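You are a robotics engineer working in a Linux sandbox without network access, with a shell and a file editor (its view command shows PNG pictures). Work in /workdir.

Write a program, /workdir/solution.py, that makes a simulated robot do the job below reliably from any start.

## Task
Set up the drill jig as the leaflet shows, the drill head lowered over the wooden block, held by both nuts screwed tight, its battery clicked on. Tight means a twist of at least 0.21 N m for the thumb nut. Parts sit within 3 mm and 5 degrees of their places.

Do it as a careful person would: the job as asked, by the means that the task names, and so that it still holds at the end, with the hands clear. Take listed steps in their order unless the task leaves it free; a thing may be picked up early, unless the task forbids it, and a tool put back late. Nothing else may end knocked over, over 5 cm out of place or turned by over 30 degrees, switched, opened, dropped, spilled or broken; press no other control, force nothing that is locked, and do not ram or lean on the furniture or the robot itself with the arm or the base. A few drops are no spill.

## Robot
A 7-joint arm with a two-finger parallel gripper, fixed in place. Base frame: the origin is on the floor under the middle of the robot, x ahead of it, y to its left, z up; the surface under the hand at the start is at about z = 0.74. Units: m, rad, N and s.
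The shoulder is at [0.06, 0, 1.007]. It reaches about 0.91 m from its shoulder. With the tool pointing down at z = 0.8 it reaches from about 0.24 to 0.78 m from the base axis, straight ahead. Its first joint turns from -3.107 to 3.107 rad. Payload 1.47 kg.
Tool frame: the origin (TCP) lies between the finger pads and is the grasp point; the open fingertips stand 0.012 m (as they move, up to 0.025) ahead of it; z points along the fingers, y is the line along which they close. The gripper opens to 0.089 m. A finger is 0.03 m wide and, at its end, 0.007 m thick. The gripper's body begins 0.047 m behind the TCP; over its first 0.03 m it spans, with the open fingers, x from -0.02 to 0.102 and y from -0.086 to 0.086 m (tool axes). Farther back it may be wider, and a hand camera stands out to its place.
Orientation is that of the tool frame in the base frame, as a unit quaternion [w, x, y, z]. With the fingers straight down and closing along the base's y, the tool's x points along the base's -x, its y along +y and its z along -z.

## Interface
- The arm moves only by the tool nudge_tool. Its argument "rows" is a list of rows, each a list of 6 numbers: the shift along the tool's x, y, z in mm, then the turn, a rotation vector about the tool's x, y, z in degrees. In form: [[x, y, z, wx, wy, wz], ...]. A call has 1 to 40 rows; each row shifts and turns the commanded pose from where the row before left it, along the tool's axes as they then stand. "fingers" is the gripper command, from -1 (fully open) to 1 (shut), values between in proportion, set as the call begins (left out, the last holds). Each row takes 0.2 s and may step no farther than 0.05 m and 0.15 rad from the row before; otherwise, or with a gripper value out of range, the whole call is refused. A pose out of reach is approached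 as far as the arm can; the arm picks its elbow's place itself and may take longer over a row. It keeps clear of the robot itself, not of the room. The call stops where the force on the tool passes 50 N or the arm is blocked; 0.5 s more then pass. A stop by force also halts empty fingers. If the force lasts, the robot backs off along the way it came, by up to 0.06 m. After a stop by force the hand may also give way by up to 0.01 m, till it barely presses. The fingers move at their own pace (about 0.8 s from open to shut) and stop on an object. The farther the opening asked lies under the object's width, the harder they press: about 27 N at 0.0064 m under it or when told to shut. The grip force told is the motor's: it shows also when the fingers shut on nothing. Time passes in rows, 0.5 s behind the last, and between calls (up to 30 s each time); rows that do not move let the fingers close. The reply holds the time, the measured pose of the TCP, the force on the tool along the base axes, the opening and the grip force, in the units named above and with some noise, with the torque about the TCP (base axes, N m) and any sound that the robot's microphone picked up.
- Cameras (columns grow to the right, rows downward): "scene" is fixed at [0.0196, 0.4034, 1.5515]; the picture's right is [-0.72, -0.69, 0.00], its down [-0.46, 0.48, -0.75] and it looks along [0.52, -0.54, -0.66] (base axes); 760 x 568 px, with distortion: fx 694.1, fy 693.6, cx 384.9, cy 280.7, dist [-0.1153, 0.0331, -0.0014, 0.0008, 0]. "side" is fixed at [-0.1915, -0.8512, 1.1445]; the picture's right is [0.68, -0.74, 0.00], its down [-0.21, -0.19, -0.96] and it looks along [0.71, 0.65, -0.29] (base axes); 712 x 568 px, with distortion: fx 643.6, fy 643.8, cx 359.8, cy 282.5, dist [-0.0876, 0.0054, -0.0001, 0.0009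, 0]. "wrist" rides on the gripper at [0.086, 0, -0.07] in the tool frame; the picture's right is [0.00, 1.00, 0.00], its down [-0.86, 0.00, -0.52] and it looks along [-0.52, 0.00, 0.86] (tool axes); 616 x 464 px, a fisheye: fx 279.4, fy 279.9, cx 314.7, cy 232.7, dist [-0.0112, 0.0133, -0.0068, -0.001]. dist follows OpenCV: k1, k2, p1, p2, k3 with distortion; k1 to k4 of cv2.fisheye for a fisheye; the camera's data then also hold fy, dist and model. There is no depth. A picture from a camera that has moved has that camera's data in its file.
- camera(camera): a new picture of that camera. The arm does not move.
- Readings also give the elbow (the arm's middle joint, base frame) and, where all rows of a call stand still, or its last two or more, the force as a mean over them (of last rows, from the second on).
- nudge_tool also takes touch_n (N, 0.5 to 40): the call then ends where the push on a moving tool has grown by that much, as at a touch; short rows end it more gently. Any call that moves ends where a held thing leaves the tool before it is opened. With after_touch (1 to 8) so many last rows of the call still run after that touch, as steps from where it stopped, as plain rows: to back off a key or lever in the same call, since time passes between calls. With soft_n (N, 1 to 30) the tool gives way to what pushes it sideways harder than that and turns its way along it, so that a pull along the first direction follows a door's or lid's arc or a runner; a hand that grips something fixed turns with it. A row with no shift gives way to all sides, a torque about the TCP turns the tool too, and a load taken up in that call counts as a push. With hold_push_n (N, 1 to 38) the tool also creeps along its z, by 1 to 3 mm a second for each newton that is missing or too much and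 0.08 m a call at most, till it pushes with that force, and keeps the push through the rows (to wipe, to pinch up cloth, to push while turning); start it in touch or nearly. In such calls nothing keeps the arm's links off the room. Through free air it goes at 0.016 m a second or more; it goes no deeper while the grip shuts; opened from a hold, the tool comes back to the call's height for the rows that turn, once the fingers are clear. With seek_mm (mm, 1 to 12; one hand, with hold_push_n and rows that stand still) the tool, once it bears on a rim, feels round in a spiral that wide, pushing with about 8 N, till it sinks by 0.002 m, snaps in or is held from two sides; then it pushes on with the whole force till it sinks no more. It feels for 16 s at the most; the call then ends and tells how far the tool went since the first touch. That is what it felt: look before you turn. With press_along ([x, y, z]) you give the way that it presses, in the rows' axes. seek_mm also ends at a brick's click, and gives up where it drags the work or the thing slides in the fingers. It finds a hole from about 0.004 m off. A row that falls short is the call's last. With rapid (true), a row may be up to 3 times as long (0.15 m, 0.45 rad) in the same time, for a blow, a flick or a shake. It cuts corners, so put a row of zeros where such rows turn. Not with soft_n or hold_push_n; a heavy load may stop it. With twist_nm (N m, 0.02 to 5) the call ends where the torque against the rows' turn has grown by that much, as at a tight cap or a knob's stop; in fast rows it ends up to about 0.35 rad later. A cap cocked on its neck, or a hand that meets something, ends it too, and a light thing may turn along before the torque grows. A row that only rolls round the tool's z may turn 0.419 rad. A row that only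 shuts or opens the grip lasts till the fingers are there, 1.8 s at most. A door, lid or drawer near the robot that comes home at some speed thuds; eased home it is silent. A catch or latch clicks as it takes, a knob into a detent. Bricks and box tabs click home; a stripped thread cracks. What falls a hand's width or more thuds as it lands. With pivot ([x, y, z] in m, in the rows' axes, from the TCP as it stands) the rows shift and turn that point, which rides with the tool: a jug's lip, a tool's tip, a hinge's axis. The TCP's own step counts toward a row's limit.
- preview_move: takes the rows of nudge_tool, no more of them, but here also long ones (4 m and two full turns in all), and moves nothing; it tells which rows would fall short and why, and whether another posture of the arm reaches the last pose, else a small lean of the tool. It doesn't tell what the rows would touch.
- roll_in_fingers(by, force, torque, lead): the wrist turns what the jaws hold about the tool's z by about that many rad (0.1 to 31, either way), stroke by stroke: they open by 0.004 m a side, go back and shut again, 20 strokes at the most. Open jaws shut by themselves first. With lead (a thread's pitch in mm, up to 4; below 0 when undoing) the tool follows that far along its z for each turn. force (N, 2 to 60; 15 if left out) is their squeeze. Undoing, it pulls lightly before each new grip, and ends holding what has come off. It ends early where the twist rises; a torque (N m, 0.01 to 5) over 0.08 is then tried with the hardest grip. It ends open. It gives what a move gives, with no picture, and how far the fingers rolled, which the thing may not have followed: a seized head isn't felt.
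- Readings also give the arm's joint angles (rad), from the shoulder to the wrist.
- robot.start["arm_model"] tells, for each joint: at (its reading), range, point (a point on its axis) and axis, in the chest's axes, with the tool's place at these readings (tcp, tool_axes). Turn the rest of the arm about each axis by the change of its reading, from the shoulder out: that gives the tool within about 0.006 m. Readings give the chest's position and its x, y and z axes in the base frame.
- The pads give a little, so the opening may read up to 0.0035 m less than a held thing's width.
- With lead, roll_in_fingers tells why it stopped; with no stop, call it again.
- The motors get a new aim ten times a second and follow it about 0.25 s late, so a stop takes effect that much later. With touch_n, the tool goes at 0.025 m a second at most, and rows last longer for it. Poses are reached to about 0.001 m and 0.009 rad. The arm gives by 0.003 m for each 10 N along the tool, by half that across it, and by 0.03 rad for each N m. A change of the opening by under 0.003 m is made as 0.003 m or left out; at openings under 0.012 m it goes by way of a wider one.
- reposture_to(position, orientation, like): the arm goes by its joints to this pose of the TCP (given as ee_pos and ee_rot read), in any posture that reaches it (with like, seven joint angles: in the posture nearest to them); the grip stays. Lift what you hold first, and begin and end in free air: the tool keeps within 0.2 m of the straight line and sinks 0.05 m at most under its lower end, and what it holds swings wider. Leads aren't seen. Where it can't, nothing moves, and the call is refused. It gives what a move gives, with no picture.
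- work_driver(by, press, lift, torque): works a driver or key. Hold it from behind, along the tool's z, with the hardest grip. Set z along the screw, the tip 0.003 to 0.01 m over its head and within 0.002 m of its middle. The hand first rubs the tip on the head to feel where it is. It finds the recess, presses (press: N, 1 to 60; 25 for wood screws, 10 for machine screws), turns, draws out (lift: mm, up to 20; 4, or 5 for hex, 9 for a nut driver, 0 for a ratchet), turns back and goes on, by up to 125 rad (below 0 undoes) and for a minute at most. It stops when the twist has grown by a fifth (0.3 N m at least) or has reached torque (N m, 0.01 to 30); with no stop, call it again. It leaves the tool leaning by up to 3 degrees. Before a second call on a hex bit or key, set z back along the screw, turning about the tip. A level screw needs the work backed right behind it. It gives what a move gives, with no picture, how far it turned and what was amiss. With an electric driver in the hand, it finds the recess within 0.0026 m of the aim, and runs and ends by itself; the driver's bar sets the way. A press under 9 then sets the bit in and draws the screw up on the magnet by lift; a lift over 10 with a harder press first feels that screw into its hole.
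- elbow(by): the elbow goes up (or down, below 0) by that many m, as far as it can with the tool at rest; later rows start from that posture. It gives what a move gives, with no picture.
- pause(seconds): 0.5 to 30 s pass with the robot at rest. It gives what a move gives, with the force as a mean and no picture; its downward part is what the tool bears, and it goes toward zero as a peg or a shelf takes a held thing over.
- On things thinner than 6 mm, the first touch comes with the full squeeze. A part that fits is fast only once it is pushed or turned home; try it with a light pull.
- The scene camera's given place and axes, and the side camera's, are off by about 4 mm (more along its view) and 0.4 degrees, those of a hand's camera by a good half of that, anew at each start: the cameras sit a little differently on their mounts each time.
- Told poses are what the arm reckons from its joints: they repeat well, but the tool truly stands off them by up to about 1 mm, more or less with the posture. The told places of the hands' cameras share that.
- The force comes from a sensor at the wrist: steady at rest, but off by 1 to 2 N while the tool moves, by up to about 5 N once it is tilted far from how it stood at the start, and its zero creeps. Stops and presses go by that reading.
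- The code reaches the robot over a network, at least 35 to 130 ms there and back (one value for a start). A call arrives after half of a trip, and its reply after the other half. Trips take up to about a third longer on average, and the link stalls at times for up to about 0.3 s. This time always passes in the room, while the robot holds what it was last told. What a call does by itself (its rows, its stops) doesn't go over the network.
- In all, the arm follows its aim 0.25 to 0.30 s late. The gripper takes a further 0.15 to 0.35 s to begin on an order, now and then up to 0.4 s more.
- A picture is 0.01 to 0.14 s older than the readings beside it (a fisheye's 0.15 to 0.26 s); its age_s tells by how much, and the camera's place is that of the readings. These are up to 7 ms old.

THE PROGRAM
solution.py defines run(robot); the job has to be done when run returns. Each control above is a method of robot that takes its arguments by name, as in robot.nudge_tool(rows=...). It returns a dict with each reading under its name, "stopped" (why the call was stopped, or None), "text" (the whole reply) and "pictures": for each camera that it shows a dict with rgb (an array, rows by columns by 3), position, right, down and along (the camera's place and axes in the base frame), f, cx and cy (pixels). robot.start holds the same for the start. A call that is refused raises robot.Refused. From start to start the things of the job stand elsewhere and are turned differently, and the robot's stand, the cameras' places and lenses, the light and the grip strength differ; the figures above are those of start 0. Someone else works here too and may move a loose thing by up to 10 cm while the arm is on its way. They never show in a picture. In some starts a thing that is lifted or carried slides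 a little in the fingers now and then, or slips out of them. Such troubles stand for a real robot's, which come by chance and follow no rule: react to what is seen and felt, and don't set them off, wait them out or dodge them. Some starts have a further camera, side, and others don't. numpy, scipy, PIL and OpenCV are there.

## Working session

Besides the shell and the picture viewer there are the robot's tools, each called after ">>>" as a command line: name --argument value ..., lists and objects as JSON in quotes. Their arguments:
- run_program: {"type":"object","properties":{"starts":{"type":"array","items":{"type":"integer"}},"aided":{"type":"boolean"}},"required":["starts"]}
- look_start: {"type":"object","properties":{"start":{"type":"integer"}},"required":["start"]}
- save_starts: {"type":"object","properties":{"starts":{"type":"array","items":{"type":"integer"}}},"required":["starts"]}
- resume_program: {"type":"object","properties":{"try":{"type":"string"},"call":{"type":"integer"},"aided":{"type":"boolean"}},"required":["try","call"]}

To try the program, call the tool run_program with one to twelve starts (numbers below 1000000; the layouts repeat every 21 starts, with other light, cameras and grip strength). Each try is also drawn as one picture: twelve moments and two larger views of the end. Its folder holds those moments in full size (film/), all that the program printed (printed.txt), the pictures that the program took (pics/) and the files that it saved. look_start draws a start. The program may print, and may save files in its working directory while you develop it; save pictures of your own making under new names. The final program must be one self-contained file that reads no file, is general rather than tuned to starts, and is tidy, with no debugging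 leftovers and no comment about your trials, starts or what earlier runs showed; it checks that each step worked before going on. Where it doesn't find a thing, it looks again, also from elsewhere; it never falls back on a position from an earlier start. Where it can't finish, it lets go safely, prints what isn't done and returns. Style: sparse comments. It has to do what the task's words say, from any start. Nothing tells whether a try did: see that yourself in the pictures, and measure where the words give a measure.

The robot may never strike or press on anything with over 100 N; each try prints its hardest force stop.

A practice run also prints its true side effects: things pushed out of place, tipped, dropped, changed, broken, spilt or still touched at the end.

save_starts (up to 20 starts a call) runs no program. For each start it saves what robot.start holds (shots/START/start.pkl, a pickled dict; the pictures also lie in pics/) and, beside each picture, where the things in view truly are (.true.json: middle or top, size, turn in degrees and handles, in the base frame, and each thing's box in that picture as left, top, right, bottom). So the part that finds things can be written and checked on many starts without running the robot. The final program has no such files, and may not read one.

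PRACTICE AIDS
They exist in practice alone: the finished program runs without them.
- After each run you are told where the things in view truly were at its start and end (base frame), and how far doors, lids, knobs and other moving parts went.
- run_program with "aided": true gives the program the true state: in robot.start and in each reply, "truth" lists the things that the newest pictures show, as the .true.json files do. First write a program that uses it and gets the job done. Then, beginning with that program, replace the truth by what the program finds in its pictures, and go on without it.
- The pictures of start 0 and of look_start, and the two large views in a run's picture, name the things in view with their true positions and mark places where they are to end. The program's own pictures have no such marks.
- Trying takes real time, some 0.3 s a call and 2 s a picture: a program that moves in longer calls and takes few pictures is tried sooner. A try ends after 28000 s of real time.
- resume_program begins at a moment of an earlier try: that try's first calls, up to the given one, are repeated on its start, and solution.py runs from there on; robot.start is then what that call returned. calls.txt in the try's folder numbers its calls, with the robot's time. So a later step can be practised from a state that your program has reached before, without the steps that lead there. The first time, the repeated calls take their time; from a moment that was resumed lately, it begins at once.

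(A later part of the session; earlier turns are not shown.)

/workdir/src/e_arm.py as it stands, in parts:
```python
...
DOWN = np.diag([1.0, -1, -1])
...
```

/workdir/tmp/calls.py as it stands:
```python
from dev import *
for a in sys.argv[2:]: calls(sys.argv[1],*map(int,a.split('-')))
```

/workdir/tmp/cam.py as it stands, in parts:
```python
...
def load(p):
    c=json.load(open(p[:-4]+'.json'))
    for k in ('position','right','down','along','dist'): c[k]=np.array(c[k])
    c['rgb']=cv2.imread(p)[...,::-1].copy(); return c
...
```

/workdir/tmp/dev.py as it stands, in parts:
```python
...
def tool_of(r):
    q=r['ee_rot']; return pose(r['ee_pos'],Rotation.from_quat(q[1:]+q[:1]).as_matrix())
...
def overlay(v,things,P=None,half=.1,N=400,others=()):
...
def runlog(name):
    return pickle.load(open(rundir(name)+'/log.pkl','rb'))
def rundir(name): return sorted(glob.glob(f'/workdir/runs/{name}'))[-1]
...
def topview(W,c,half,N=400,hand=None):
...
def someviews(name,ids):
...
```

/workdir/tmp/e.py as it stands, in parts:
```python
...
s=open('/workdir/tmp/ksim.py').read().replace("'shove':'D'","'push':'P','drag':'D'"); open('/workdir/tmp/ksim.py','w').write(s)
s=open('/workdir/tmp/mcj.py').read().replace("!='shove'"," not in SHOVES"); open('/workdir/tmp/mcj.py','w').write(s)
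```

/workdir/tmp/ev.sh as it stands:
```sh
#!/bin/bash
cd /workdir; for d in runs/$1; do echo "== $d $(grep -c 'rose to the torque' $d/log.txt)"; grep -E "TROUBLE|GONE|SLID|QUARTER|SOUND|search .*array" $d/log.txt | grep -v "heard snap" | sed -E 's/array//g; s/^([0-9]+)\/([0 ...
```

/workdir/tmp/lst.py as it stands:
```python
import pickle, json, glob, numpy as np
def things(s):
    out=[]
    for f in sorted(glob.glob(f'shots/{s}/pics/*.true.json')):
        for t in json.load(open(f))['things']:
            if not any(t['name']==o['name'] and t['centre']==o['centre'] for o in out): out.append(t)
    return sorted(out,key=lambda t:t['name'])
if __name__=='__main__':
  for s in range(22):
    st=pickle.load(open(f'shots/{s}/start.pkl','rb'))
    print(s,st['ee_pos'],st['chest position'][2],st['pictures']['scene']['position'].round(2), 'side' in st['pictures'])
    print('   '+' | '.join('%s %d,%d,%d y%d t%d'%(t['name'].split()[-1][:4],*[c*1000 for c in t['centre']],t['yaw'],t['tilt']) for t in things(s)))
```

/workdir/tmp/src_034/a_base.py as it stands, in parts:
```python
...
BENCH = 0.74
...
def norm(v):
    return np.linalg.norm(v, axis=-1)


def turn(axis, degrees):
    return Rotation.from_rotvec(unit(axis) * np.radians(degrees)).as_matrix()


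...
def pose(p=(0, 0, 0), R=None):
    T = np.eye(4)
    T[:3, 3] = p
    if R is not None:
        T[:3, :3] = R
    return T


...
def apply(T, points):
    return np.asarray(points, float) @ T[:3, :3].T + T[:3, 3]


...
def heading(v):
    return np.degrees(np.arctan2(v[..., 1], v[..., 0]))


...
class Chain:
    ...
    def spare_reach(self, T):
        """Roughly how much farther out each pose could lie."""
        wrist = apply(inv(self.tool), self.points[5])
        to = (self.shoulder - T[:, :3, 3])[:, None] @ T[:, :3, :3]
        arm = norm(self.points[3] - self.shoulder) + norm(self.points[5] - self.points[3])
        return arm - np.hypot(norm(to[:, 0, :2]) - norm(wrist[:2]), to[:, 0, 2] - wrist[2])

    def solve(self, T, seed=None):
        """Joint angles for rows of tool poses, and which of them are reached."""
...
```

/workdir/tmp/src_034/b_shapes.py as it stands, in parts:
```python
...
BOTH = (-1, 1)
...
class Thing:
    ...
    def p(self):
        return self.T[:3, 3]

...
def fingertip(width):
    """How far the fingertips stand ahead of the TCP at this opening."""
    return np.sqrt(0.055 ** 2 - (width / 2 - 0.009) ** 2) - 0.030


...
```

>>> run_program --starts '[122,123,124,125,126,127,128,129,130,138,140,141]'

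```text
start 122: the program ran to its end; ended at 1177 s after 489 calls; force stops 0; side effects: none; picture: runs/035_start122/film.png
truly, at the start (base frame, m): waste board middle [0.732, 0.012, 0.746], turned -177.0 degrees; wooden block middle [0.306, 0.066, 0.749], turned 112.0 degrees; stop pin middle [0.546, 0.106, 0.764], turned 98.0 degrees; depth sleeve middle [0.615, 0.18, 0.797], turned -90.0 degrees; thick washer middle [0.52, -0.385, 0.758], turned -90.0 degrees; stop pin middle [0.678, -0.313, 0.764], turned -164.0 degrees; depth sleeve middle [0.615, 0.12, 0.797], turned -90.0 degrees; thick washer middle [0.529, -0.481, 0.75], turned -86.0 degrees; small drill head middle [0.765, -0.468, 0.763], turned -112.0 degrees; thumb nut middle [0.36, -0.31, 0.748], turned 70.0 degrees; thumb nut middle [0.407, -0.395, 0.748], turned -8.0 degrees; battery pack middle [0.548, -0.337, 0.757], turned 92.0 degrees
truly, at the end (base frame, m): waste board middle [0.535, -0.2, 0.762], turned 90.0 degrees; wooden block middle [0.535, -0.2, 0.777], turned 90.0 degrees; stop pin middle [0.502, -0.165, 0.768], turned 129.0 degrees; depth sleeve middle [0.535, -0.279, 0.805], turned -140.0 degrees; thick washer middle [0.535, -0.122, 0.875], turned -60.0 degrees; stop pin middle [0.502, -0.235, 0.768], turned -167.0 degrees; depth sleeve middle [0.535, -0.122, 0.805], turned -117.0 degrees; thick washer middle [0.535, -0.278, 0.875], turned -67.0 degrees; small drill head middle [0.535, -0.2, 0.862], turned -90.0 degrees; thumb nut middle [0.535, -0.122, 0.886], turned 79.0 degrees; thumb nut middle [0.535, -0.278, 0.886], turned -15.0 degrees; battery pack middle [0.535, -0.2, 0.946], turned 90.0 degrees
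The drill jig is set up.

start 123: the simulator could not run this start; take another

start 124: the program ran to its end; ended at 1012 s after 405 calls; force stops 0; side effects: none; picture: runs/035_start124/film.png
truly, at the start (base frame, m): waste board middle [0.687, -0.273, 0.746], turned -31.0 degrees; wooden block middle [0.514, 0.243, 0.749], turned -99.0 degrees; stop pin middle [0.66, 0.004, 0.764], turned -78.0 degrees; depth sleeve middle [0.615, 0.18, 0.797], turned -90.0 degrees; thick washer middle [0.52, -0.385, 0.758], turned -90.0 degrees; stop pin middle [0.465, 0.017, 0.764], turned -106.0 degrees; depth sleeve middle [0.615, 0.12, 0.797], turned -90.0 degrees; thick washer middle [0.512, -0.453, 0.75], turned -83.0 degrees; small drill head middle [0.61, -0.455, 0.827], turned -90.0 degrees; thumb nut middle [0.413, -0.506, 0.748], turned 18.0 degrees; thumb nut middle [0.466, -0.561, 0.748], turned -19.0 degrees; battery pack middle [0.434, -0.338, 0.757], turned 28.0 degrees
truly, at the end (base frame, m): waste board middle [0.535, -0.2, 0.762], turned 90.0 degrees; wooden block middle [0.535, -0.2, 0.777], turned 90.0 degrees; stop pin middle [0.502, -0.235, 0.768], turned -108.0 degrees; depth sleeve middle [0.535, -0.278, 0.805], turned -140.0 degrees; thick washer middle [0.535, -0.122, 0.875], turned -98.0 degrees; stop pin middle [0.502, -0.165, 0.768], turned -74.0 degrees; depth sleeve middle [0.535, -0.122, 0.805], turned -117.0 degrees; thick washer middle [0.534, -0.279, 0.875], turned -24.0 degrees; small drill head middle [0.535, -0.201, 0.862], turned -90.0 degrees; thumb nut middle [0.535, -0.122, 0.886], turned 31.0 degrees; thumb nut middle [0.535, -0.278, 0.886], turned -55.0 degrees; battery pack middle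 [0.535, -0.201, 0.946], turned 90.0 degrees
The drill jig is set up.

start 125: the program ran to its end; ended at 1061 s after 467 calls; force stops 0; side effects: none; picture: runs/035_start125/film.png
truly, at the start (base frame, m): waste board middle [0.568, 0.124, 0.746], turned -142.0 degrees; wooden block middle [0.434, 0.102, 0.749], turned 87.0 degrees; stop pin middle [0.743, -0.183, 0.764], turned -171.0 degrees; depth sleeve middle [0.715, 0.23, 0.797], turned -90.0 degrees; thick washer middle [0.618, -0.333, 0.758], turned -64.0 degrees; stop pin middle [0.74, 0.109, 0.764], turned -77.0 degrees; depth sleeve middle [0.715, 0.17, 0.797], turned -90.0 degrees; thick washer middle [0.62, -0.385, 0.759], turned -90.0 degrees; small drill head middle [0.626, -0.457, 0.771], turned -99.0 degrees; thumb nut middle [0.557, -0.459, 0.749], turned 52.0 degrees; thumb nut middle [0.569, -0.57, 0.748], turned 65.0 degrees; battery pack middle [0.47, -0.251, 0.757], turned -100.0 degrees
truly, at the end (base frame, m): waste board middle [0.635, -0.15, 0.762], turned 90.0 degrees; wooden block middle [0.635, -0.151, 0.777], turned -90.0 degrees; stop pin middle [0.602, -0.185, 0.768], turned -172.0 degrees; depth sleeve middle [0.635, -0.228, 0.805], turned -123.0 degrees; thick washer middle [0.635, -0.072, 0.875], turned 38.0 degrees; stop pin middle [0.602, -0.115, 0.768], turned -25.0 degrees; depth sleeve middle [0.635, -0.072, 0.805], turned -101.0 degrees; thick washer middle [0.635, -0.228, 0.875], turned -113.0 degrees; small drill head middle [0.635, -0.151, 0.862], turned 90.0 degrees; thumb nut middle [0.635, -0.072, 0.886], turned 38.0 degrees; thumb nut middle [0.635, -0.228, 0.886], turned 74.0 degrees; battery pack middle [0.635, -0.15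, 0.946], turned -91.0 degrees
Setback: stopped in row 1: the held thing left the tool.
Setback: the held thing left the tool.
The drill jig is set up.

start 126: the program ran to its end; ended at 1114 s after 476 calls; force stops 0; side effects: none; picture: runs/035_start126/film.png
truly, at the start (base frame, m): waste board middle [0.716, -0.08, 0.746], turned 18.0 degrees; wooden block middle [0.422, 0.019, 0.749], turned -37.0 degrees; stop pin middle [0.679, 0.104, 0.764], turned 142.0 degrees; depth sleeve middle [0.615, 0.18, 0.797], turned -90.0 degrees; thick washer middle [0.52, -0.385, 0.758], turned -90.0 degrees; stop pin middle [0.636, -0.154, 0.764], turned -101.0 degrees; depth sleeve middle [0.615, 0.12, 0.797], turned -90.0 degrees; thick washer middle [0.51, -0.455, 0.75], turned -86.0 degrees; small drill head middle [0.641, -0.456, 0.771], turned -149.0 degrees; thumb nut middle [0.358, -0.435, 0.748], turned -112.0 degrees; thumb nut middle [0.316, -0.527, 0.748], turned 95.0 degrees; battery pack middle [0.665, -0.297, 0.757], turned -151.0 degrees
truly, at the end (base frame, m): waste board middle [0.536, -0.201, 0.762], turned -90.0 degrees; wooden block middle [0.535, -0.201, 0.777], turned -90.0 degrees; stop pin middle [0.502, -0.235, 0.768], turned 105.0 degrees; depth sleeve middle [0.535, -0.278, 0.805], turned -140.0 degrees; thick washer middle [0.535, -0.122, 0.875], turned -97.0 degrees; stop pin middle [0.501, -0.165, 0.768], turned -54.0 degrees; depth sleeve middle [0.535, -0.122, 0.805], turned -115.0 degrees; thick washer middle [0.535, -0.278, 0.875], turned -29.0 degrees; small drill head middle [0.535, -0.201, 0.862], turned 90.0 degrees; thumb nut middle [0.535, -0.122, 0.886], turned -120.0 degrees; thumb nut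 middle [0.535, -0.278, 0.886], turned 98.0 degrees; battery pack middle [0.535, -0.201, 0.946], turned -90.0 degrees
Setback: the block has moved.
Setback: the block sits too badly in the fingers.
The drill jig is set up.

start 127: the program ran to its end; ended at 1282 s after 536 calls; force stops 0; side effects: none; picture: runs/035_start127/film.png
truly, at the start (base frame, m): waste board middle [0.411, -0.192, 0.746], turned -63.0 degrees; wooden block middle [0.416, 0.066, 0.749], turned 111.0 degrees; stop pin middle [0.654, -0.287, 0.764], turned -129.0 degrees; depth sleeve middle [0.615, 0.08, 0.797], turned -90.0 degrees; thick washer middle [0.531, -0.482, 0.756], turned -89.0 degrees; stop pin middle [0.612, -0.285, 0.764], turned -131.0 degrees; depth sleeve middle [0.615, 0.02, 0.797], turned -90.0 degrees; thick washer middle [0.516, -0.55, 0.755], turned -110.0 degrees; small drill head middle [0.61, -0.555, 0.827], turned -90.0 degrees; thumb nut middle [0.412, -0.481, 0.748], turned -95.0 degrees; thumb nut middle [0.438, -0.636, 0.748], turned -91.0 degrees; battery pack middle [0.73, -0.559, 0.757], turned -49.0 degrees
truly, at the end (base frame, m): waste board middle [0.534, -0.301, 0.762], turned -90.0 degrees; wooden block middle [0.535, -0.3, 0.777], turned 90.0 degrees; stop pin middle [0.502, -0.335, 0.768], turned -133.0 degrees; depth sleeve middle [0.535, -0.378, 0.805], turned -146.0 degrees; thick washer middle [0.535, -0.222, 0.875], turned 111.0 degrees; stop pin middle [0.502, -0.265, 0.768], turned -73.0 degrees; depth sleeve middle [0.535, -0.222, 0.805], turned -120.0 degrees; thick washer middle [0.535, -0.379, 0.875], turned 34.0 degrees; small drill head middle [0.535, -0.3, 0.862], turned -90.0 degrees; thumb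 nut middle [0.535, -0.222, 0.886], turned 92.0 degrees; thumb nut middle [0.535, -0.378, 0.886], turned -105.0 degrees; battery pack middle [0.535, -0.3, 0.946], turned 90.0 degrees
Setback: the washer sits too badly in the fingers.
Setback: the held thing left the tool.
The drill jig is set up.

start 128: the program ran to its end; ended at 1219 s after 544 calls; force stops 0; side effects: none; picture: runs/035_start128/film.png
truly, at the start (base frame, m): waste board middle [0.77, 0.206, 0.746], turned 110.0 degrees; wooden block middle [0.756, -0.061, 0.749], turned -109.0 degrees; stop pin middle [0.69, -0.28, 0.764], turned 136.0 degrees; depth sleeve middle [0.665, 0.18, 0.797], turned -90.0 degrees; thick washer middle [0.565, -0.386, 0.758], turned -84.0 degrees; stop pin middle [0.506, -0.216, 0.764], turned -46.0 degrees; depth sleeve middle [0.665, 0.12, 0.797], turned -90.0 degrees; thick washer middle [0.569, -0.476, 0.75], turned -96.0 degrees; small drill head middle [0.66, -0.455, 0.827], turned -90.0 degrees; thumb nut middle [0.389, -0.37, 0.748], turned 26.0 degrees; thumb nut middle [0.472, -0.483, 0.748], turned 60.0 degrees; battery pack middle [0.367, -0.472, 0.757], turned -103.0 degrees
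truly, at the end (base frame, m): waste board middle [0.585, -0.2, 0.762], turned 91.0 degrees; wooden block middle [0.585, -0.2, 0.777], turned -90.0 degrees; stop pin middle [0.552, -0.235, 0.768], turned 137.0 degrees; depth sleeve middle [0.585, -0.278, 0.805], turned -139.0 degrees; thick washer middle [0.585, -0.123, 0.875], turned 112.0 degrees; stop pin middle [0.552, -0.165, 0.768], turned 13.0 degrees; depth sleeve middle [0.585, -0.122, 0.805], turned -118.0 degrees; thick washer middle [0.585, -0.278, 0.875], turned -112.0 degrees; small drill head middle [0.585, -0.201, 0.862], turned -90.0 degrees; thumb nut middle [0.585, -0.122, 0.886], turned 32.0 degrees; thumb nut middle [0.585, -0.278, 0.886], turned 54.0 degrees; battery pack middle [0.585, -0.201, 0.946], turned -90.0 degrees
Setback: the fingers missed the board.
Setback: the fingers missed the board.
Setback: the held thing left the tool.
Setback: stopped in row 2: the held thing left the tool.
The drill jig is set up.

start 129: the program ran to its end; ended at 1105 s after 467 calls; force stops 0; side effects: none; picture: runs/035_start129/film.png
truly, at the start (base frame, m): waste board middle [0.781, -0.02, 0.746], turned 67.0 degrees; wooden block middle [0.759, 0.236, 0.749], turned -111.0 degrees; stop pin middle [0.565, 0.038, 0.764], turned 63.0 degrees; depth sleeve middle [0.665, 0.23, 0.797], turned -90.0 degrees; thick washer middle [0.573, -0.331, 0.758], turned -87.0 degrees; stop pin middle [0.578, 0.243, 0.764], turned 29.0 degrees; depth sleeve middle [0.665, 0.17, 0.797], turned -90.0 degrees; thick washer middle [0.576, -0.387, 0.758], turned -95.0 degrees; small drill head middle [0.655, -0.433, 0.771], turned 68.0 degrees; thumb nut middle [0.459, -0.298,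 0.748], turned 32.0 degrees; thumb nut middle [0.427, -0.449, 0.748], turned 44.0 degrees; battery pack middle [0.79, -0.305, 0.757], turned 112.0 degrees
truly, at the end (base frame, m): waste board middle [0.585, -0.151, 0.762], turned 90.0 degrees; wooden block middle [0.585, -0.15, 0.777], turned -90.0 degrees; stop pin middle [0.552, -0.115, 0.768], turned 86.0 degrees; depth sleeve middle [0.585, -0.228, 0.805], turned -137.0 degrees; thick washer middle [0.585, -0.072, 0.875], turned -113.0 degrees; stop pin middle [0.552, -0.185, 0.768], turned -27.0 degrees; depth sleeve middle [0.585, -0.072, 0.805], turned -123.0 degrees; thick washer middle [0.585, -0.228, 0.875], turned -113.0 degrees; small drill head middle [0.586, -0.15, 0.862], turned 90.0 degrees; thumb nut middle [0.585, -0.072, 0.886], turned 31.0 degrees; thumb nut middle [0.585, -0.228, 0.886], turned 47.0 degrees; battery pack middle [0.586, -0.15, 0.946], turned 90.0 degrees
Setback: the held thing left the tool.
The drill jig is set up.

start 130: the program ran to its end; ended at 1117 s after 443 calls; force stops 0; side effects: none; picture: runs/035_start130/film.png
truly, at the start (base frame, m): waste board middle [0.693, -0.184, 0.746], turned 172.0 degrees; wooden block middle [0.422, 0.24, 0.749], turned 23.0 degrees; stop pin middle [0.473, 0.022, 0.764], turned 7.0 degrees; depth sleeve middle [0.615, 0.28, 0.797], turned -90.0 degrees; thick washer middle [0.52, -0.285, 0.758], turned -90.0 degrees; stop pin middle [0.508, -0.239, 0.75], turned -50.0 degrees; depth sleeve middle [0.615, 0.22, 0.797], turned -90.0 degrees; thick washer middle [0.51, -0.352, 0.754], turned -87.0 degrees; small drill head middle [0.678, -0.451, 0.763], turned -41.0 degrees; thumb nut middle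 [0.499, -0.41, 0.756], turned 163.0 degrees; thumb nut middle [0.46, -0.357, 0.748], turned 65.0 degrees; battery pack middle [0.421, -0.218, 0.757], turned 135.0 degrees
truly, at the end (base frame, m): waste board middle [0.535, -0.1, 0.762], turned 90.0 degrees; wooden block middle [0.535, -0.1, 0.777], turned -90.0 degrees; stop pin middle [0.502, -0.065, 0.768], turned 37.0 degrees; depth sleeve middle [0.535, -0.179, 0.805], turned -125.0 degrees; thick washer middle [0.535, -0.022, 0.875], turned -113.0 degrees; stop pin middle [0.502, -0.135, 0.768], turned 57.0 degrees; depth sleeve middle [0.535, -0.023, 0.805], turned -110.0 degrees; thick washer middle [0.534, -0.178, 0.875], turned 52.0 degrees; small drill head middle [0.535, -0.1, 0.862], turned 90.0 degrees; thumb nut middle [0.535, -0.178, 0.886], turned 162.0 degrees; thumb nut middle [0.535, -0.022, 0.886], turned 54.0 degrees; battery pack middle [0.535, -0.1, 0.946], turned 90.0 degrees
The drill jig is set up.

start 138: the program ran to its end; ended at 1050 s after 436 calls; force stops 0; side effects: none; picture: runs/035_start138/film.png
truly, at the start (base frame, m): waste board middle [0.814, -0.154, 0.746], turned 54.0 degrees; wooden block middle [0.45, 0.234, 0.749], turned 40.0 degrees; stop pin middle [0.496, 0.015, 0.764], turned -98.0 degrees; depth sleeve middle [0.665, 0.23, 0.797], turned -90.0 degrees; thick washer middle [0.567, -0.333, 0.758], turned -92.0 degrees; stop pin middle [0.725, 0.145, 0.764], turned 129.0 degrees; depth sleeve middle [0.665, 0.17, 0.797], turned -90.0 degrees; thick washer middle [0.568, -0.418, 0.75], turned -96.0 degrees; small drill head middle [0.605, -0.41, 0.771], turned 160.0 degrees; thumb nut middle [0.397, -0.423, 0.748], turned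 -50.0 degrees; thumb nut middle [0.434, -0.503, 0.748], turned -12.0 degrees; battery pack middle [0.609, -0.561, 0.757], turned 80.0 degrees
truly, at the end (base frame, m): waste board middle [0.584, -0.149, 0.762], turned -90.0 degrees; wooden block middle [0.585, -0.151, 0.777], turned -90.0 degrees; stop pin middle [0.552, -0.115, 0.768], turned -71.0 degrees; depth sleeve middle [0.585, -0.228, 0.805], turned -140.0 degrees; thick washer middle [0.585, -0.072, 0.875], turned -112.0 degrees; stop pin middle [0.552, -0.185, 0.768], turned 92.0 degrees; depth sleeve middle [0.585, -0.072, 0.805], turned -124.0 degrees; thick washer middle [0.585, -0.228, 0.875], turned -77.0 degrees; small drill head middle [0.585, -0.15, 0.862], turned 90.0 degrees; thumb nut middle [0.585, -0.072, 0.886], turned -43.0 degrees; thumb nut middle [0.585, -0.228, 0.886], turned -21.0 degrees; battery pack middle [0.585, -0.15, 0.946], turned 90.0 degrees
The drill jig is set up.

start 140: the program ran to its end; ended at 1103 s after 451 calls; force stops 0; side effects: none; picture: runs/035_start140/film.png
truly, at the start (base frame, m): waste board middle [0.712, -0.183, 0.746], turned -85.0 degrees; wooden block middle [0.441, 0.241, 0.749], turned -98.0 degrees; stop pin middle [0.711, 0.098, 0.764], turned -16.0 degrees; depth sleeve middle [0.615, 0.18, 0.797], turned -90.0 degrees; thick washer middle [0.514, -0.383, 0.758], turned -98.0 degrees; stop pin middle [0.713, -0.08, 0.764], turned 50.0 degrees; depth sleeve middle [0.615, 0.12, 0.797], turned -90.0 degrees; thick washer middle [0.511, -0.431, 0.757], turned -103.0 degrees; small drill head middle [0.734, -0.415, 0.763], turned -26.0 degrees; thumb nut middle [0.432, -0.537, 0.748], turned 133.0 degrees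; thumb nut middle [0.691, -0.558, 0.748], turned -102.0 degrees; battery pack middle [0.447, -0.62, 0.757], turned 49.0 degrees
truly, at the end (base frame, m): waste board middle [0.535, -0.2, 0.762], turned -90.0 degrees; wooden block middle [0.535, -0.201, 0.777], turned 90.0 degrees; stop pin middle [0.502, -0.235, 0.768], turned -54.0 degrees; depth sleeve middle [0.535, -0.278, 0.805], turned -139.0 degrees; thick washer middle [0.535, -0.122, 0.875], turned -113.0 degrees; stop pin middle [0.502, -0.165, 0.768], turned 89.0 degrees; depth sleeve middle [0.535, -0.122, 0.805], turned -116.0 degrees; thick washer middle [0.535, -0.279, 0.875], turned 161.0 degrees; small drill head middle [0.535, -0.2, 0.862], turned -90.0 degrees; thumb nut middle [0.535, -0.122, 0.886], turned 152.0 degrees; thumb nut middle [0.535, -0.278, 0.886], turned 42.0 degrees; battery pack middle [0.535, -0.2, 0.946], turned 90.0 degrees
The drill jig is set up.

start 141: the program ran to its end; ended at 1065 s after 433 calls; force stops 0; side effects: none; picture: runs/035_start141/film.png
truly, at the start (base frame, m): waste board middle [0.72, -0.089, 0.746], turned 109.0 degrees; wooden block middle [0.709, 0.318, 0.749], turned -78.0 degrees; stop pin middle [0.73, 0.074, 0.764], turned 153.0 degrees; depth sleeve middle [0.665, 0.23, 0.797], turned -90.0 degrees; thick washer middle [0.569, -0.337, 0.758], turned -68.0 degrees; stop pin middle [0.6, 0.078, 0.764], turned -171.0 degrees; depth sleeve middle [0.665, 0.17, 0.797], turned -90.0 degrees; thick washer middle [0.559, -0.382, 0.756], turned -90.0 degrees; small drill head middle [0.724, -0.518, 0.763], turned -72.0 degrees; thumb nut middle [0.54, -0.449, 0.752], turned 163.0 degrees; thumb nut middle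 [0.591, -0.502, 0.756], turned -114.0 degrees; battery pack middle [0.775, -0.263, 0.757], turned -140.0 degrees
truly, at the end (base frame, m): waste board middle [0.585, -0.15, 0.762], turned 90.0 degrees; wooden block middle [0.585, -0.149, 0.777], turned -90.0 degrees; stop pin middle [0.552, -0.185, 0.768], turned 117.0 degrees; depth sleeve middle [0.585, -0.228, 0.805], turned -139.0 degrees; thick washer middle [0.585, -0.072, 0.875], turned -57.0 degrees; stop pin middle [0.552, -0.115, 0.768], turned -153.0 degrees; depth sleeve middle [0.585, -0.072, 0.805], turned -123.0 degrees; thick washer middle [0.585, -0.228, 0.875], turned 157.0 degrees; small drill head middle [0.586, -0.15, 0.862], turned 90.0 degrees; thumb nut middle [0.585, -0.072, 0.886], turned 121.0 degrees; thumb nut middle [0.585, -0.228, 0.886], turned -128.0 degrees; battery pack middle [0.586, -0.15, 0.946], turned -90.0 degrees
The drill jig is set up.
```

```bash
cd /workdir; rm -rf tmp/src_035; cp -r src tmp/src_035; tmp/ev.sh '035_*' 2>/dev/null; awk -F/ '$1>=85 && $1<=150' runs/035_start128/log.txt | grep -E "board|width" | cut -c1-140
```

```text
== runs/035_start122 4
205 GONE head [ 765 -466 761] None|205 search head [(([ 810, -429, 762]), 1|229 GONE head [ 704 -216 763] None|229 search head [(([ 706, -216, 763]), 1|462 SOUND heard pop|473 SLID battery [-0 0 4 1 0 -0] |
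== runs/035_start123 4
182 TROUBLE slip|193 search sleeve [(([664, 129 , 797]), 1|236 TROUBLE slip|247 GONE battery [ 765 -497 758 ] None|247 search battery [(([ 823, -510, 757]), 1|247 search head [(([ 685, -478, 762]), 1|453 TROUBLE there is no way to take hold of the battery|459 TROUBLE there is no way to take hold of the battery|465 TROUBLE there is no way to take hold of the battery|
== runs/035_start124 4

== runs/035_start125 4
102 TROUBLE slip|113 search board [(([569, 124, 745]), 1|157 TROUBLE slip|168 search block [(([474, 121, 750]), 1|240 SLID sleeve [-1 -0 -3 -0 -0 -0 ] |298 SLID washer [-0 -0 -5 0 0 -0 ] |320 GONE nut [ 557 -458 747] None|320 search nut [(([ 555, -457, 747]), 1|
== runs/035_start126 4
121 GONE block [421 18 749] None|121 search block [(([462, 65, 750]), 1|121 TROUBLE the block has moved|176 SLID block [ 0 3 3 5 0 -0 ] |176 TROUBLE the block sits too badly in the fingers|
== runs/035_start127 4
106 SLID board [-0 0 -3 -1 0 0] |254 SLID washer [-0 -0 4 0 -0 -0 ] |257 SLID washer [ 0 0 -1 8 -8 -0] |257 TROUBLE the washer sits too badly in the fingers|270 GONE washer [480 -60 756] None|270 search washer [(([480, -60, 742]), 1|342 SOUND heard thud|342 TROUBLE slip|353 search nut [(([ 507, -389, 758]), 1|381 GONE nut [ 557 -451 757] None|381 search nut [(([ 550, -453, 748]), 1|
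== runs/035_start128 4
101 TROUBLE the fingers missed the board|117 TROUBLE the fingers missed the board|126 GONE board [764 204 757] None|126 search board [(([796 , 218, 744]), 1|320 SOUND heard thud, thud|320 TROUBLE slip|332 search washer [(([678, -88, 742]), 1|350 TROUBLE slip|362 search washer [(([ 661, -141, 743]), 1|
== runs/035_start129 4
103 SLID board [-0 0 -5 -2 -0 0] |184 SLID sleeve [ 0 -0 -2 -0 -0 -0 ] |246 TROUBLE slip|257 search head [(([473, 193, 762 ]), 1|359 SLID nut [ 0 -0 -0 -0 -2 -0] |
== runs/035_start130 4
187 SLID sleeve [-1 0 -5 0 1 -0] |
== runs/035_start138 4
185 SLID sleeve [-0 -0 -1 0 0 -0 ] |323 SLID nut [-0 -0 -1 -0 -2 -0 ] |419 SLID battery [ 0 -0 -3 0 -0 0] |
== runs/035_start140 4

== runs/035_start141 4

94/22/168s inspect board 1.47 [-0.06 -0.02  0.09  0.   -0.01  0.11] err None
97/23/177s pick board fetch lean 7 pitch 0 askew 7 [-0.22 -0.06 -0.25 -0.08 -0.02 -0.09] err None
100/23/185s   width 0.0 [0.6, 0.3, 7.6] [ 2.42  0.59  8.66  0.31 -0.68  0.17]
101/23/189s TROUBLE the fingers missed the board
110/25/199s inspect board 0.96 [-3.49 -1.04 12.22 11.4   4.87  0.42] err None
113/26/204s pick board fetch lean 14 pitch 0 askew 7 [-1.49 -0.35 -0.01  0.04  0.01  1.85] err None
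116/26/212s   width 0.0 [-0.3, 0.3, 4.6] [ 0.97 -0.02  2.4   0.07 -0.49 -0.13]
117/26/214s TROUBLE the fingers missed the board
126/28/224s GONE board [764.43 204.35 757.98] None
126/28/224s search board [(array([796.7 , 218.58, 744.75]), 1.48, None)]
132/30/231s inspect board 1.44 [ 0.04 -0.37  0.59  0.   -0.03 -0.05] err None
136/31/238s pick board fetch lean 38 pitch 38 askew 24 [-0.31  0.1  -0.15  0.03 -0.    0.03] err None
139/31/245s   width 51.2 [1.0, -0.8, 3.4] [ 0.48  0.07  1.98  0.09 -0.05  0.16]
```

```bash
cd /workdir; export OMP_NUM_THREADS=1 OPENBLAS_NUM_THREADS=1; ls -la --time-style=full-iso runs/035_start123 | cut -c24-; tail -3 runs/035_start123/calls.txt; cat runs/035_start123/printed.txt | tail -5; awk -F/ '($1>=222 && $1<=250) || $1>=447' runs/035_start123/log.txt | cut -c1-150; sed -n 2p runs/035_start123/log.txt | grep -oE "(head|battery) [0-9,-]*"; python3 tmp/calls.py 035_start128 96-101 | cut -c1-170
```

```text
ent  4096 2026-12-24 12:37:37.010487841 +0000 .
ent  4096 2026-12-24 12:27:46.710514351 +0000 ..
ent 28672 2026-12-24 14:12:36.534892966 +0000 .link
ent  7715 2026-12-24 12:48:16.026021091 +0000 held.pkl
ent  8944 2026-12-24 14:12:36.230231896 +0000 log.txt
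ent 12288 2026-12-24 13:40:23.403844192 +0000 pics
ent   258 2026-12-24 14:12:36.235972696 +0000 printed.txt
ent  6626 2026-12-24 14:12:36.235972696 +0000 snaps.pkl
ent 98012 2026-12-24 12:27:09.277114106 +0000 solution.py
Setback: stopped in row 5: the held thing left the tool.
Setback: the held thing left the tool.
Setback: there is no way to take hold of the battery.
Setback: there is no way to take hold of the battery.
Setback: there is no way to take hold of the battery.
226/48/369s inspect head 1.39 [-0.19 -0.28  0.06  0.13  0.08  0.07] err None
230/49/376s pick head fit lean 30 pitch 30 askew 0 [ 0.08 -0.27 -0.08 -0.01  0.1  -0.03] err None
233/49/383s   width 50.0 [-2.0, 1.3, 0.5] [-0.05  0.44 -0.22 -0.06  0.15 -0.1 ]
236/49/388s STOP reposture_to the held thing left the tool; the commanded pose is now the measured one
236/49/388s TROUBLE the held thing left the tool
247/52/400s GONE battery [ 765.95 -497.32  758.  ] None
247/52/400s search battery [(array([ 823.61, -510.85,  757.51]), 1.47, None)]
247/52/400s search head [(array([ 685.49, -478.17,  762.56]), 1.4, None)]
453/86/1050s inspect battery 1.48 [-0.1  -0.35  0.06 -0.01 -0.01 -0.39] err None
453/86/1050s TROUBLE there is no way to take hold of the battery
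459/88/1085s inspect battery 1.47 [-0.25 -0.09 -0.09  0.   -0.01  0.1 ] err None
459/88/1085s TROUBLE there is no way to take hold of the battery
465/90/1120s inspect battery 1.45 [ 0.08  0.   -0.03 -0.    0.01  0.02] err None
465/90/1120s TROUBLE there is no way to take hold of the battery
battery 765,-497,757
head 660,-504,826
96 pause 0 1.1s {} ask [0. 0. 0.] err [ 0.1 -0.3  0.  -0.  -0.   0.2] F [ 0.3 -0.   0. ] w88.8 Mz -0.01 
98 nudge 2 1.8s {'fingers': -0.48} ask [0. 0. 0.] err [0. 0. 0. 0. 0. 0.] F [ 0.3 -0.   0. ] w65.9 Mz -0.01 
99 nudge 18 4.2s {'touch_n': 5} ask [ -0.1   0.3 -77.4] err [-0.3 -0.4  1.   0.1  0.   0.1] F [0.4 0.1 0.1] w65.9 Mz -0.01 
100 nudge 2 2.5s {'fingers': 1.0} ask [0. 0. 0.] err [ 2.7  0.2  7.5  0.  -0.6 -0.1] F [ 0.  -0.   5.1] w0.0 Mz -0.03 
101 nudge 2 3.3s {'fingers': -0.48} ask [0. 0. 0.] err [ 0.3  0.  -0.2 -0.   0.6  0. ] F [ 0.4 -0.   1.5] w65.6 Mz -0.04 tail: cannot open 'runs/035_start123/calls.txt' for reading: No such file or directory
```

```bash
cd /workdir; export OMP_NUM_THREADS=1 OPENBLAS_NUM_THREADS=1; cat > tmp/far.py <<'E'
from dev import *
st=pickle.load(open('/workdir/shots/18/start.pkl','rb')) if os.path.exists('/workdir/shots/18') else runlog('024_start102')[0]
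chain=Chain(st)
S=pickle.load(open('/workdir/runs/035_start123/snaps.pkl','rb'))[-1]
W=[Thing(k,T) for k,T,f in S[2]]; th=[t for t in W if t.kind=='battery'][0]; others=[t for t in W if t is not th]
if __name__=='__main__':
    print(chain.shoulder,norm(th.p[:2]-chain.shoulder[:2]),heading(th.T[:3,0]),heading(th.p-chain.shoulder))
    b=heading(th.p-chain.shoulder)
    for lean in (40,50,60,68,75,85):
        row=[]
        for roll in (0,90,180):
            R=turn(Z,b)@turn(Y,-lean)@DOWN@turn(Z,roll); rs=np.arange(.8,.98,.002)
            T=np.array([pose(np.append(chain.shoulder[:2],.772)+turn(Z,b)@X*r-R[:,2]*.024,R) for r in rs])
            q,ok=chain.solve(T); row.append((round(rs[ok].max(),3) if ok.any() else None,round(rs[chain.spare_reach(T)>0].max(),3)))
        print(lean,np.array(row,float).ravel()*1000)
    cv2.imwrite('/workdir/tmp/o.png',topview(W,th.p-[.1,-.1,0],.3,350)[...,::-1])
E
python3 tmp/far.py
```

```text
[ 0.06 -0.    1.01] 0.9186445306261469 136.72694712074744 -33.81620843609894
40 [876. 876. 876. 876. 876. 876.]
50 [894. 892. 894. 892. 892. 892.]
60 [900. 898. 900. 898. 898. 898.]
68 [894. 894. 894. 894. 894. 894.]
75 [884. 884. 884. 884. 884. 884.]
85 [858. 896. 858. 896. 858. 896.]
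```

```bash
cd /workdir; export OMP_NUM_THREADS=1 OPENBLAS_NUM_THREADS=1; cat > tmp/t.py <<'E'
from dev import *
name='035_start128'; st,L=runlog(name)
for c in (99,115):
    r=L[c-1][2]; T=tool_of(r); w=r['width']
    print([ (apply(T,[0,s*w/2,fingertip(w)])-BENCH*Z)*1000 for s in BOTH])
lens,V=someviews(name,(23,24,25,27))
S=pickle.load(open(rundir(name)+'/snaps.pkl','rb'))
b=[[Thing(k,T) for k,T,f in s[2] if k=='board'][0] for s in S[1:3]]
cv2.imwrite('/workdir/tmp/o.png',np.hstack([overlay(V[i],[t],b[0].p,.1,280) for i,t in ((23,b[0]),(24,b[0]),(24,b[1]),(27,b[0]))])[...,::-1])
E
python3 tmp/t.py; cat tmp/mcj.py
```

```text
[array([799.74, 217.25,  12.66]), array([738.22, 195.09,   4.42])]
[array([795.45, 216.63,  19.57]), array([734.26, 194.05,  12.59])]
"""parts dropped on or by the jig plate, at their stage"""
from ksim import *
def sample(kind,n):
    rng=np.random.default_rng(n); s=[0,5,17][n%3]; W=best_world(s); J=W[0]
    seats=leaflet_steps(); k=[x.kind for x in seats].index(kind)
    h=[w for w in W if w.kind==kind][0]
    done={x.kind for x in seats[:k]}
    O=[w for w in W if w is not h and w.kind not in done]+[Thing(x.kind,J.T@x.T) for x in seats[:k]]
    while True:
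        p=np.array([rng.uniform(-.15,.15),rng.uniform(-.1,.1),0])
        on=abs(p[0])<.112 and abs(p[1])<.062
        R=turn(Z,rng.uniform(0,360))@{'pin':[ON_SIDE],'sleeve':[ON_SIDE],'washer':[UP],'nut':[UP,OVER,OVER],'battery':[UP,ON_SIDE,OVER]}[kind][0 if kind in('pin','sleeve','washer') else rng.integers(3)]
        p[2]=height_of_middle(kind,R)-(0 if on else .016)
        h.T=J.T@pose(p,R)
        if part_room([h.T],h.shape,O)[0]>-.0002: return s,W,p
for a in sys.argv[1:]:
    kind,a,b=a.split(':')
    for n in range(int(a),int(b)):
        s,W,p=sample(kind,n); print(kind,n,(p*1e3).round(),end=' ')
        h=[w for w in W if w.kind==kind][0]
        st=pickle.load(open(f'/workdir/shots/{s}/start.pkl','rb')); j=KJob(st); j.arm.job=j; j.things+=W; j.jig=W[0]
        g=lattice((.2,-.8,.74),(.95,.55,.74),.01).reshape(-1,3); j.bare=g,np.min([g[:,0]-.19,g[:,1]+.81,.56-g[:,1]],0)
        for seat in j.seats:
            if seat.kind==kind: break
            t=j.loose([seat.kind])[0]; t.T=j.jig.T@seat.T; t.fitted=True
        t0=time.time(); print((inv(j.jig.T)@h.T)[:3,2],end=' ')
        for _ in range(4):
            P=j.planner(h); P.nips=[]
            way=P.carry("fit", seat.goals(j.jig), seat.entry + 0.02, seat.allows) or j.plan_handier(P)
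            print(way and '%s%.0f'%(way.purpose,angle((h.T@way.approach)[:3,2],-Z)),end=' ')
            if not way or way.purpose not in SHOVES: break
            h.T=way.path[-1]@inv(way.hold); p=j.jig.local(h.p); print((p[:2]*1e3).round(),end=' ')
            if abs(p[0])>.125 or abs(p[1])>.075: h.T[2,3]=.74+height_of_middle(kind,h.T[:3,:3])
        print('%.0fs'%(time.time()-t0),flush=True)
```

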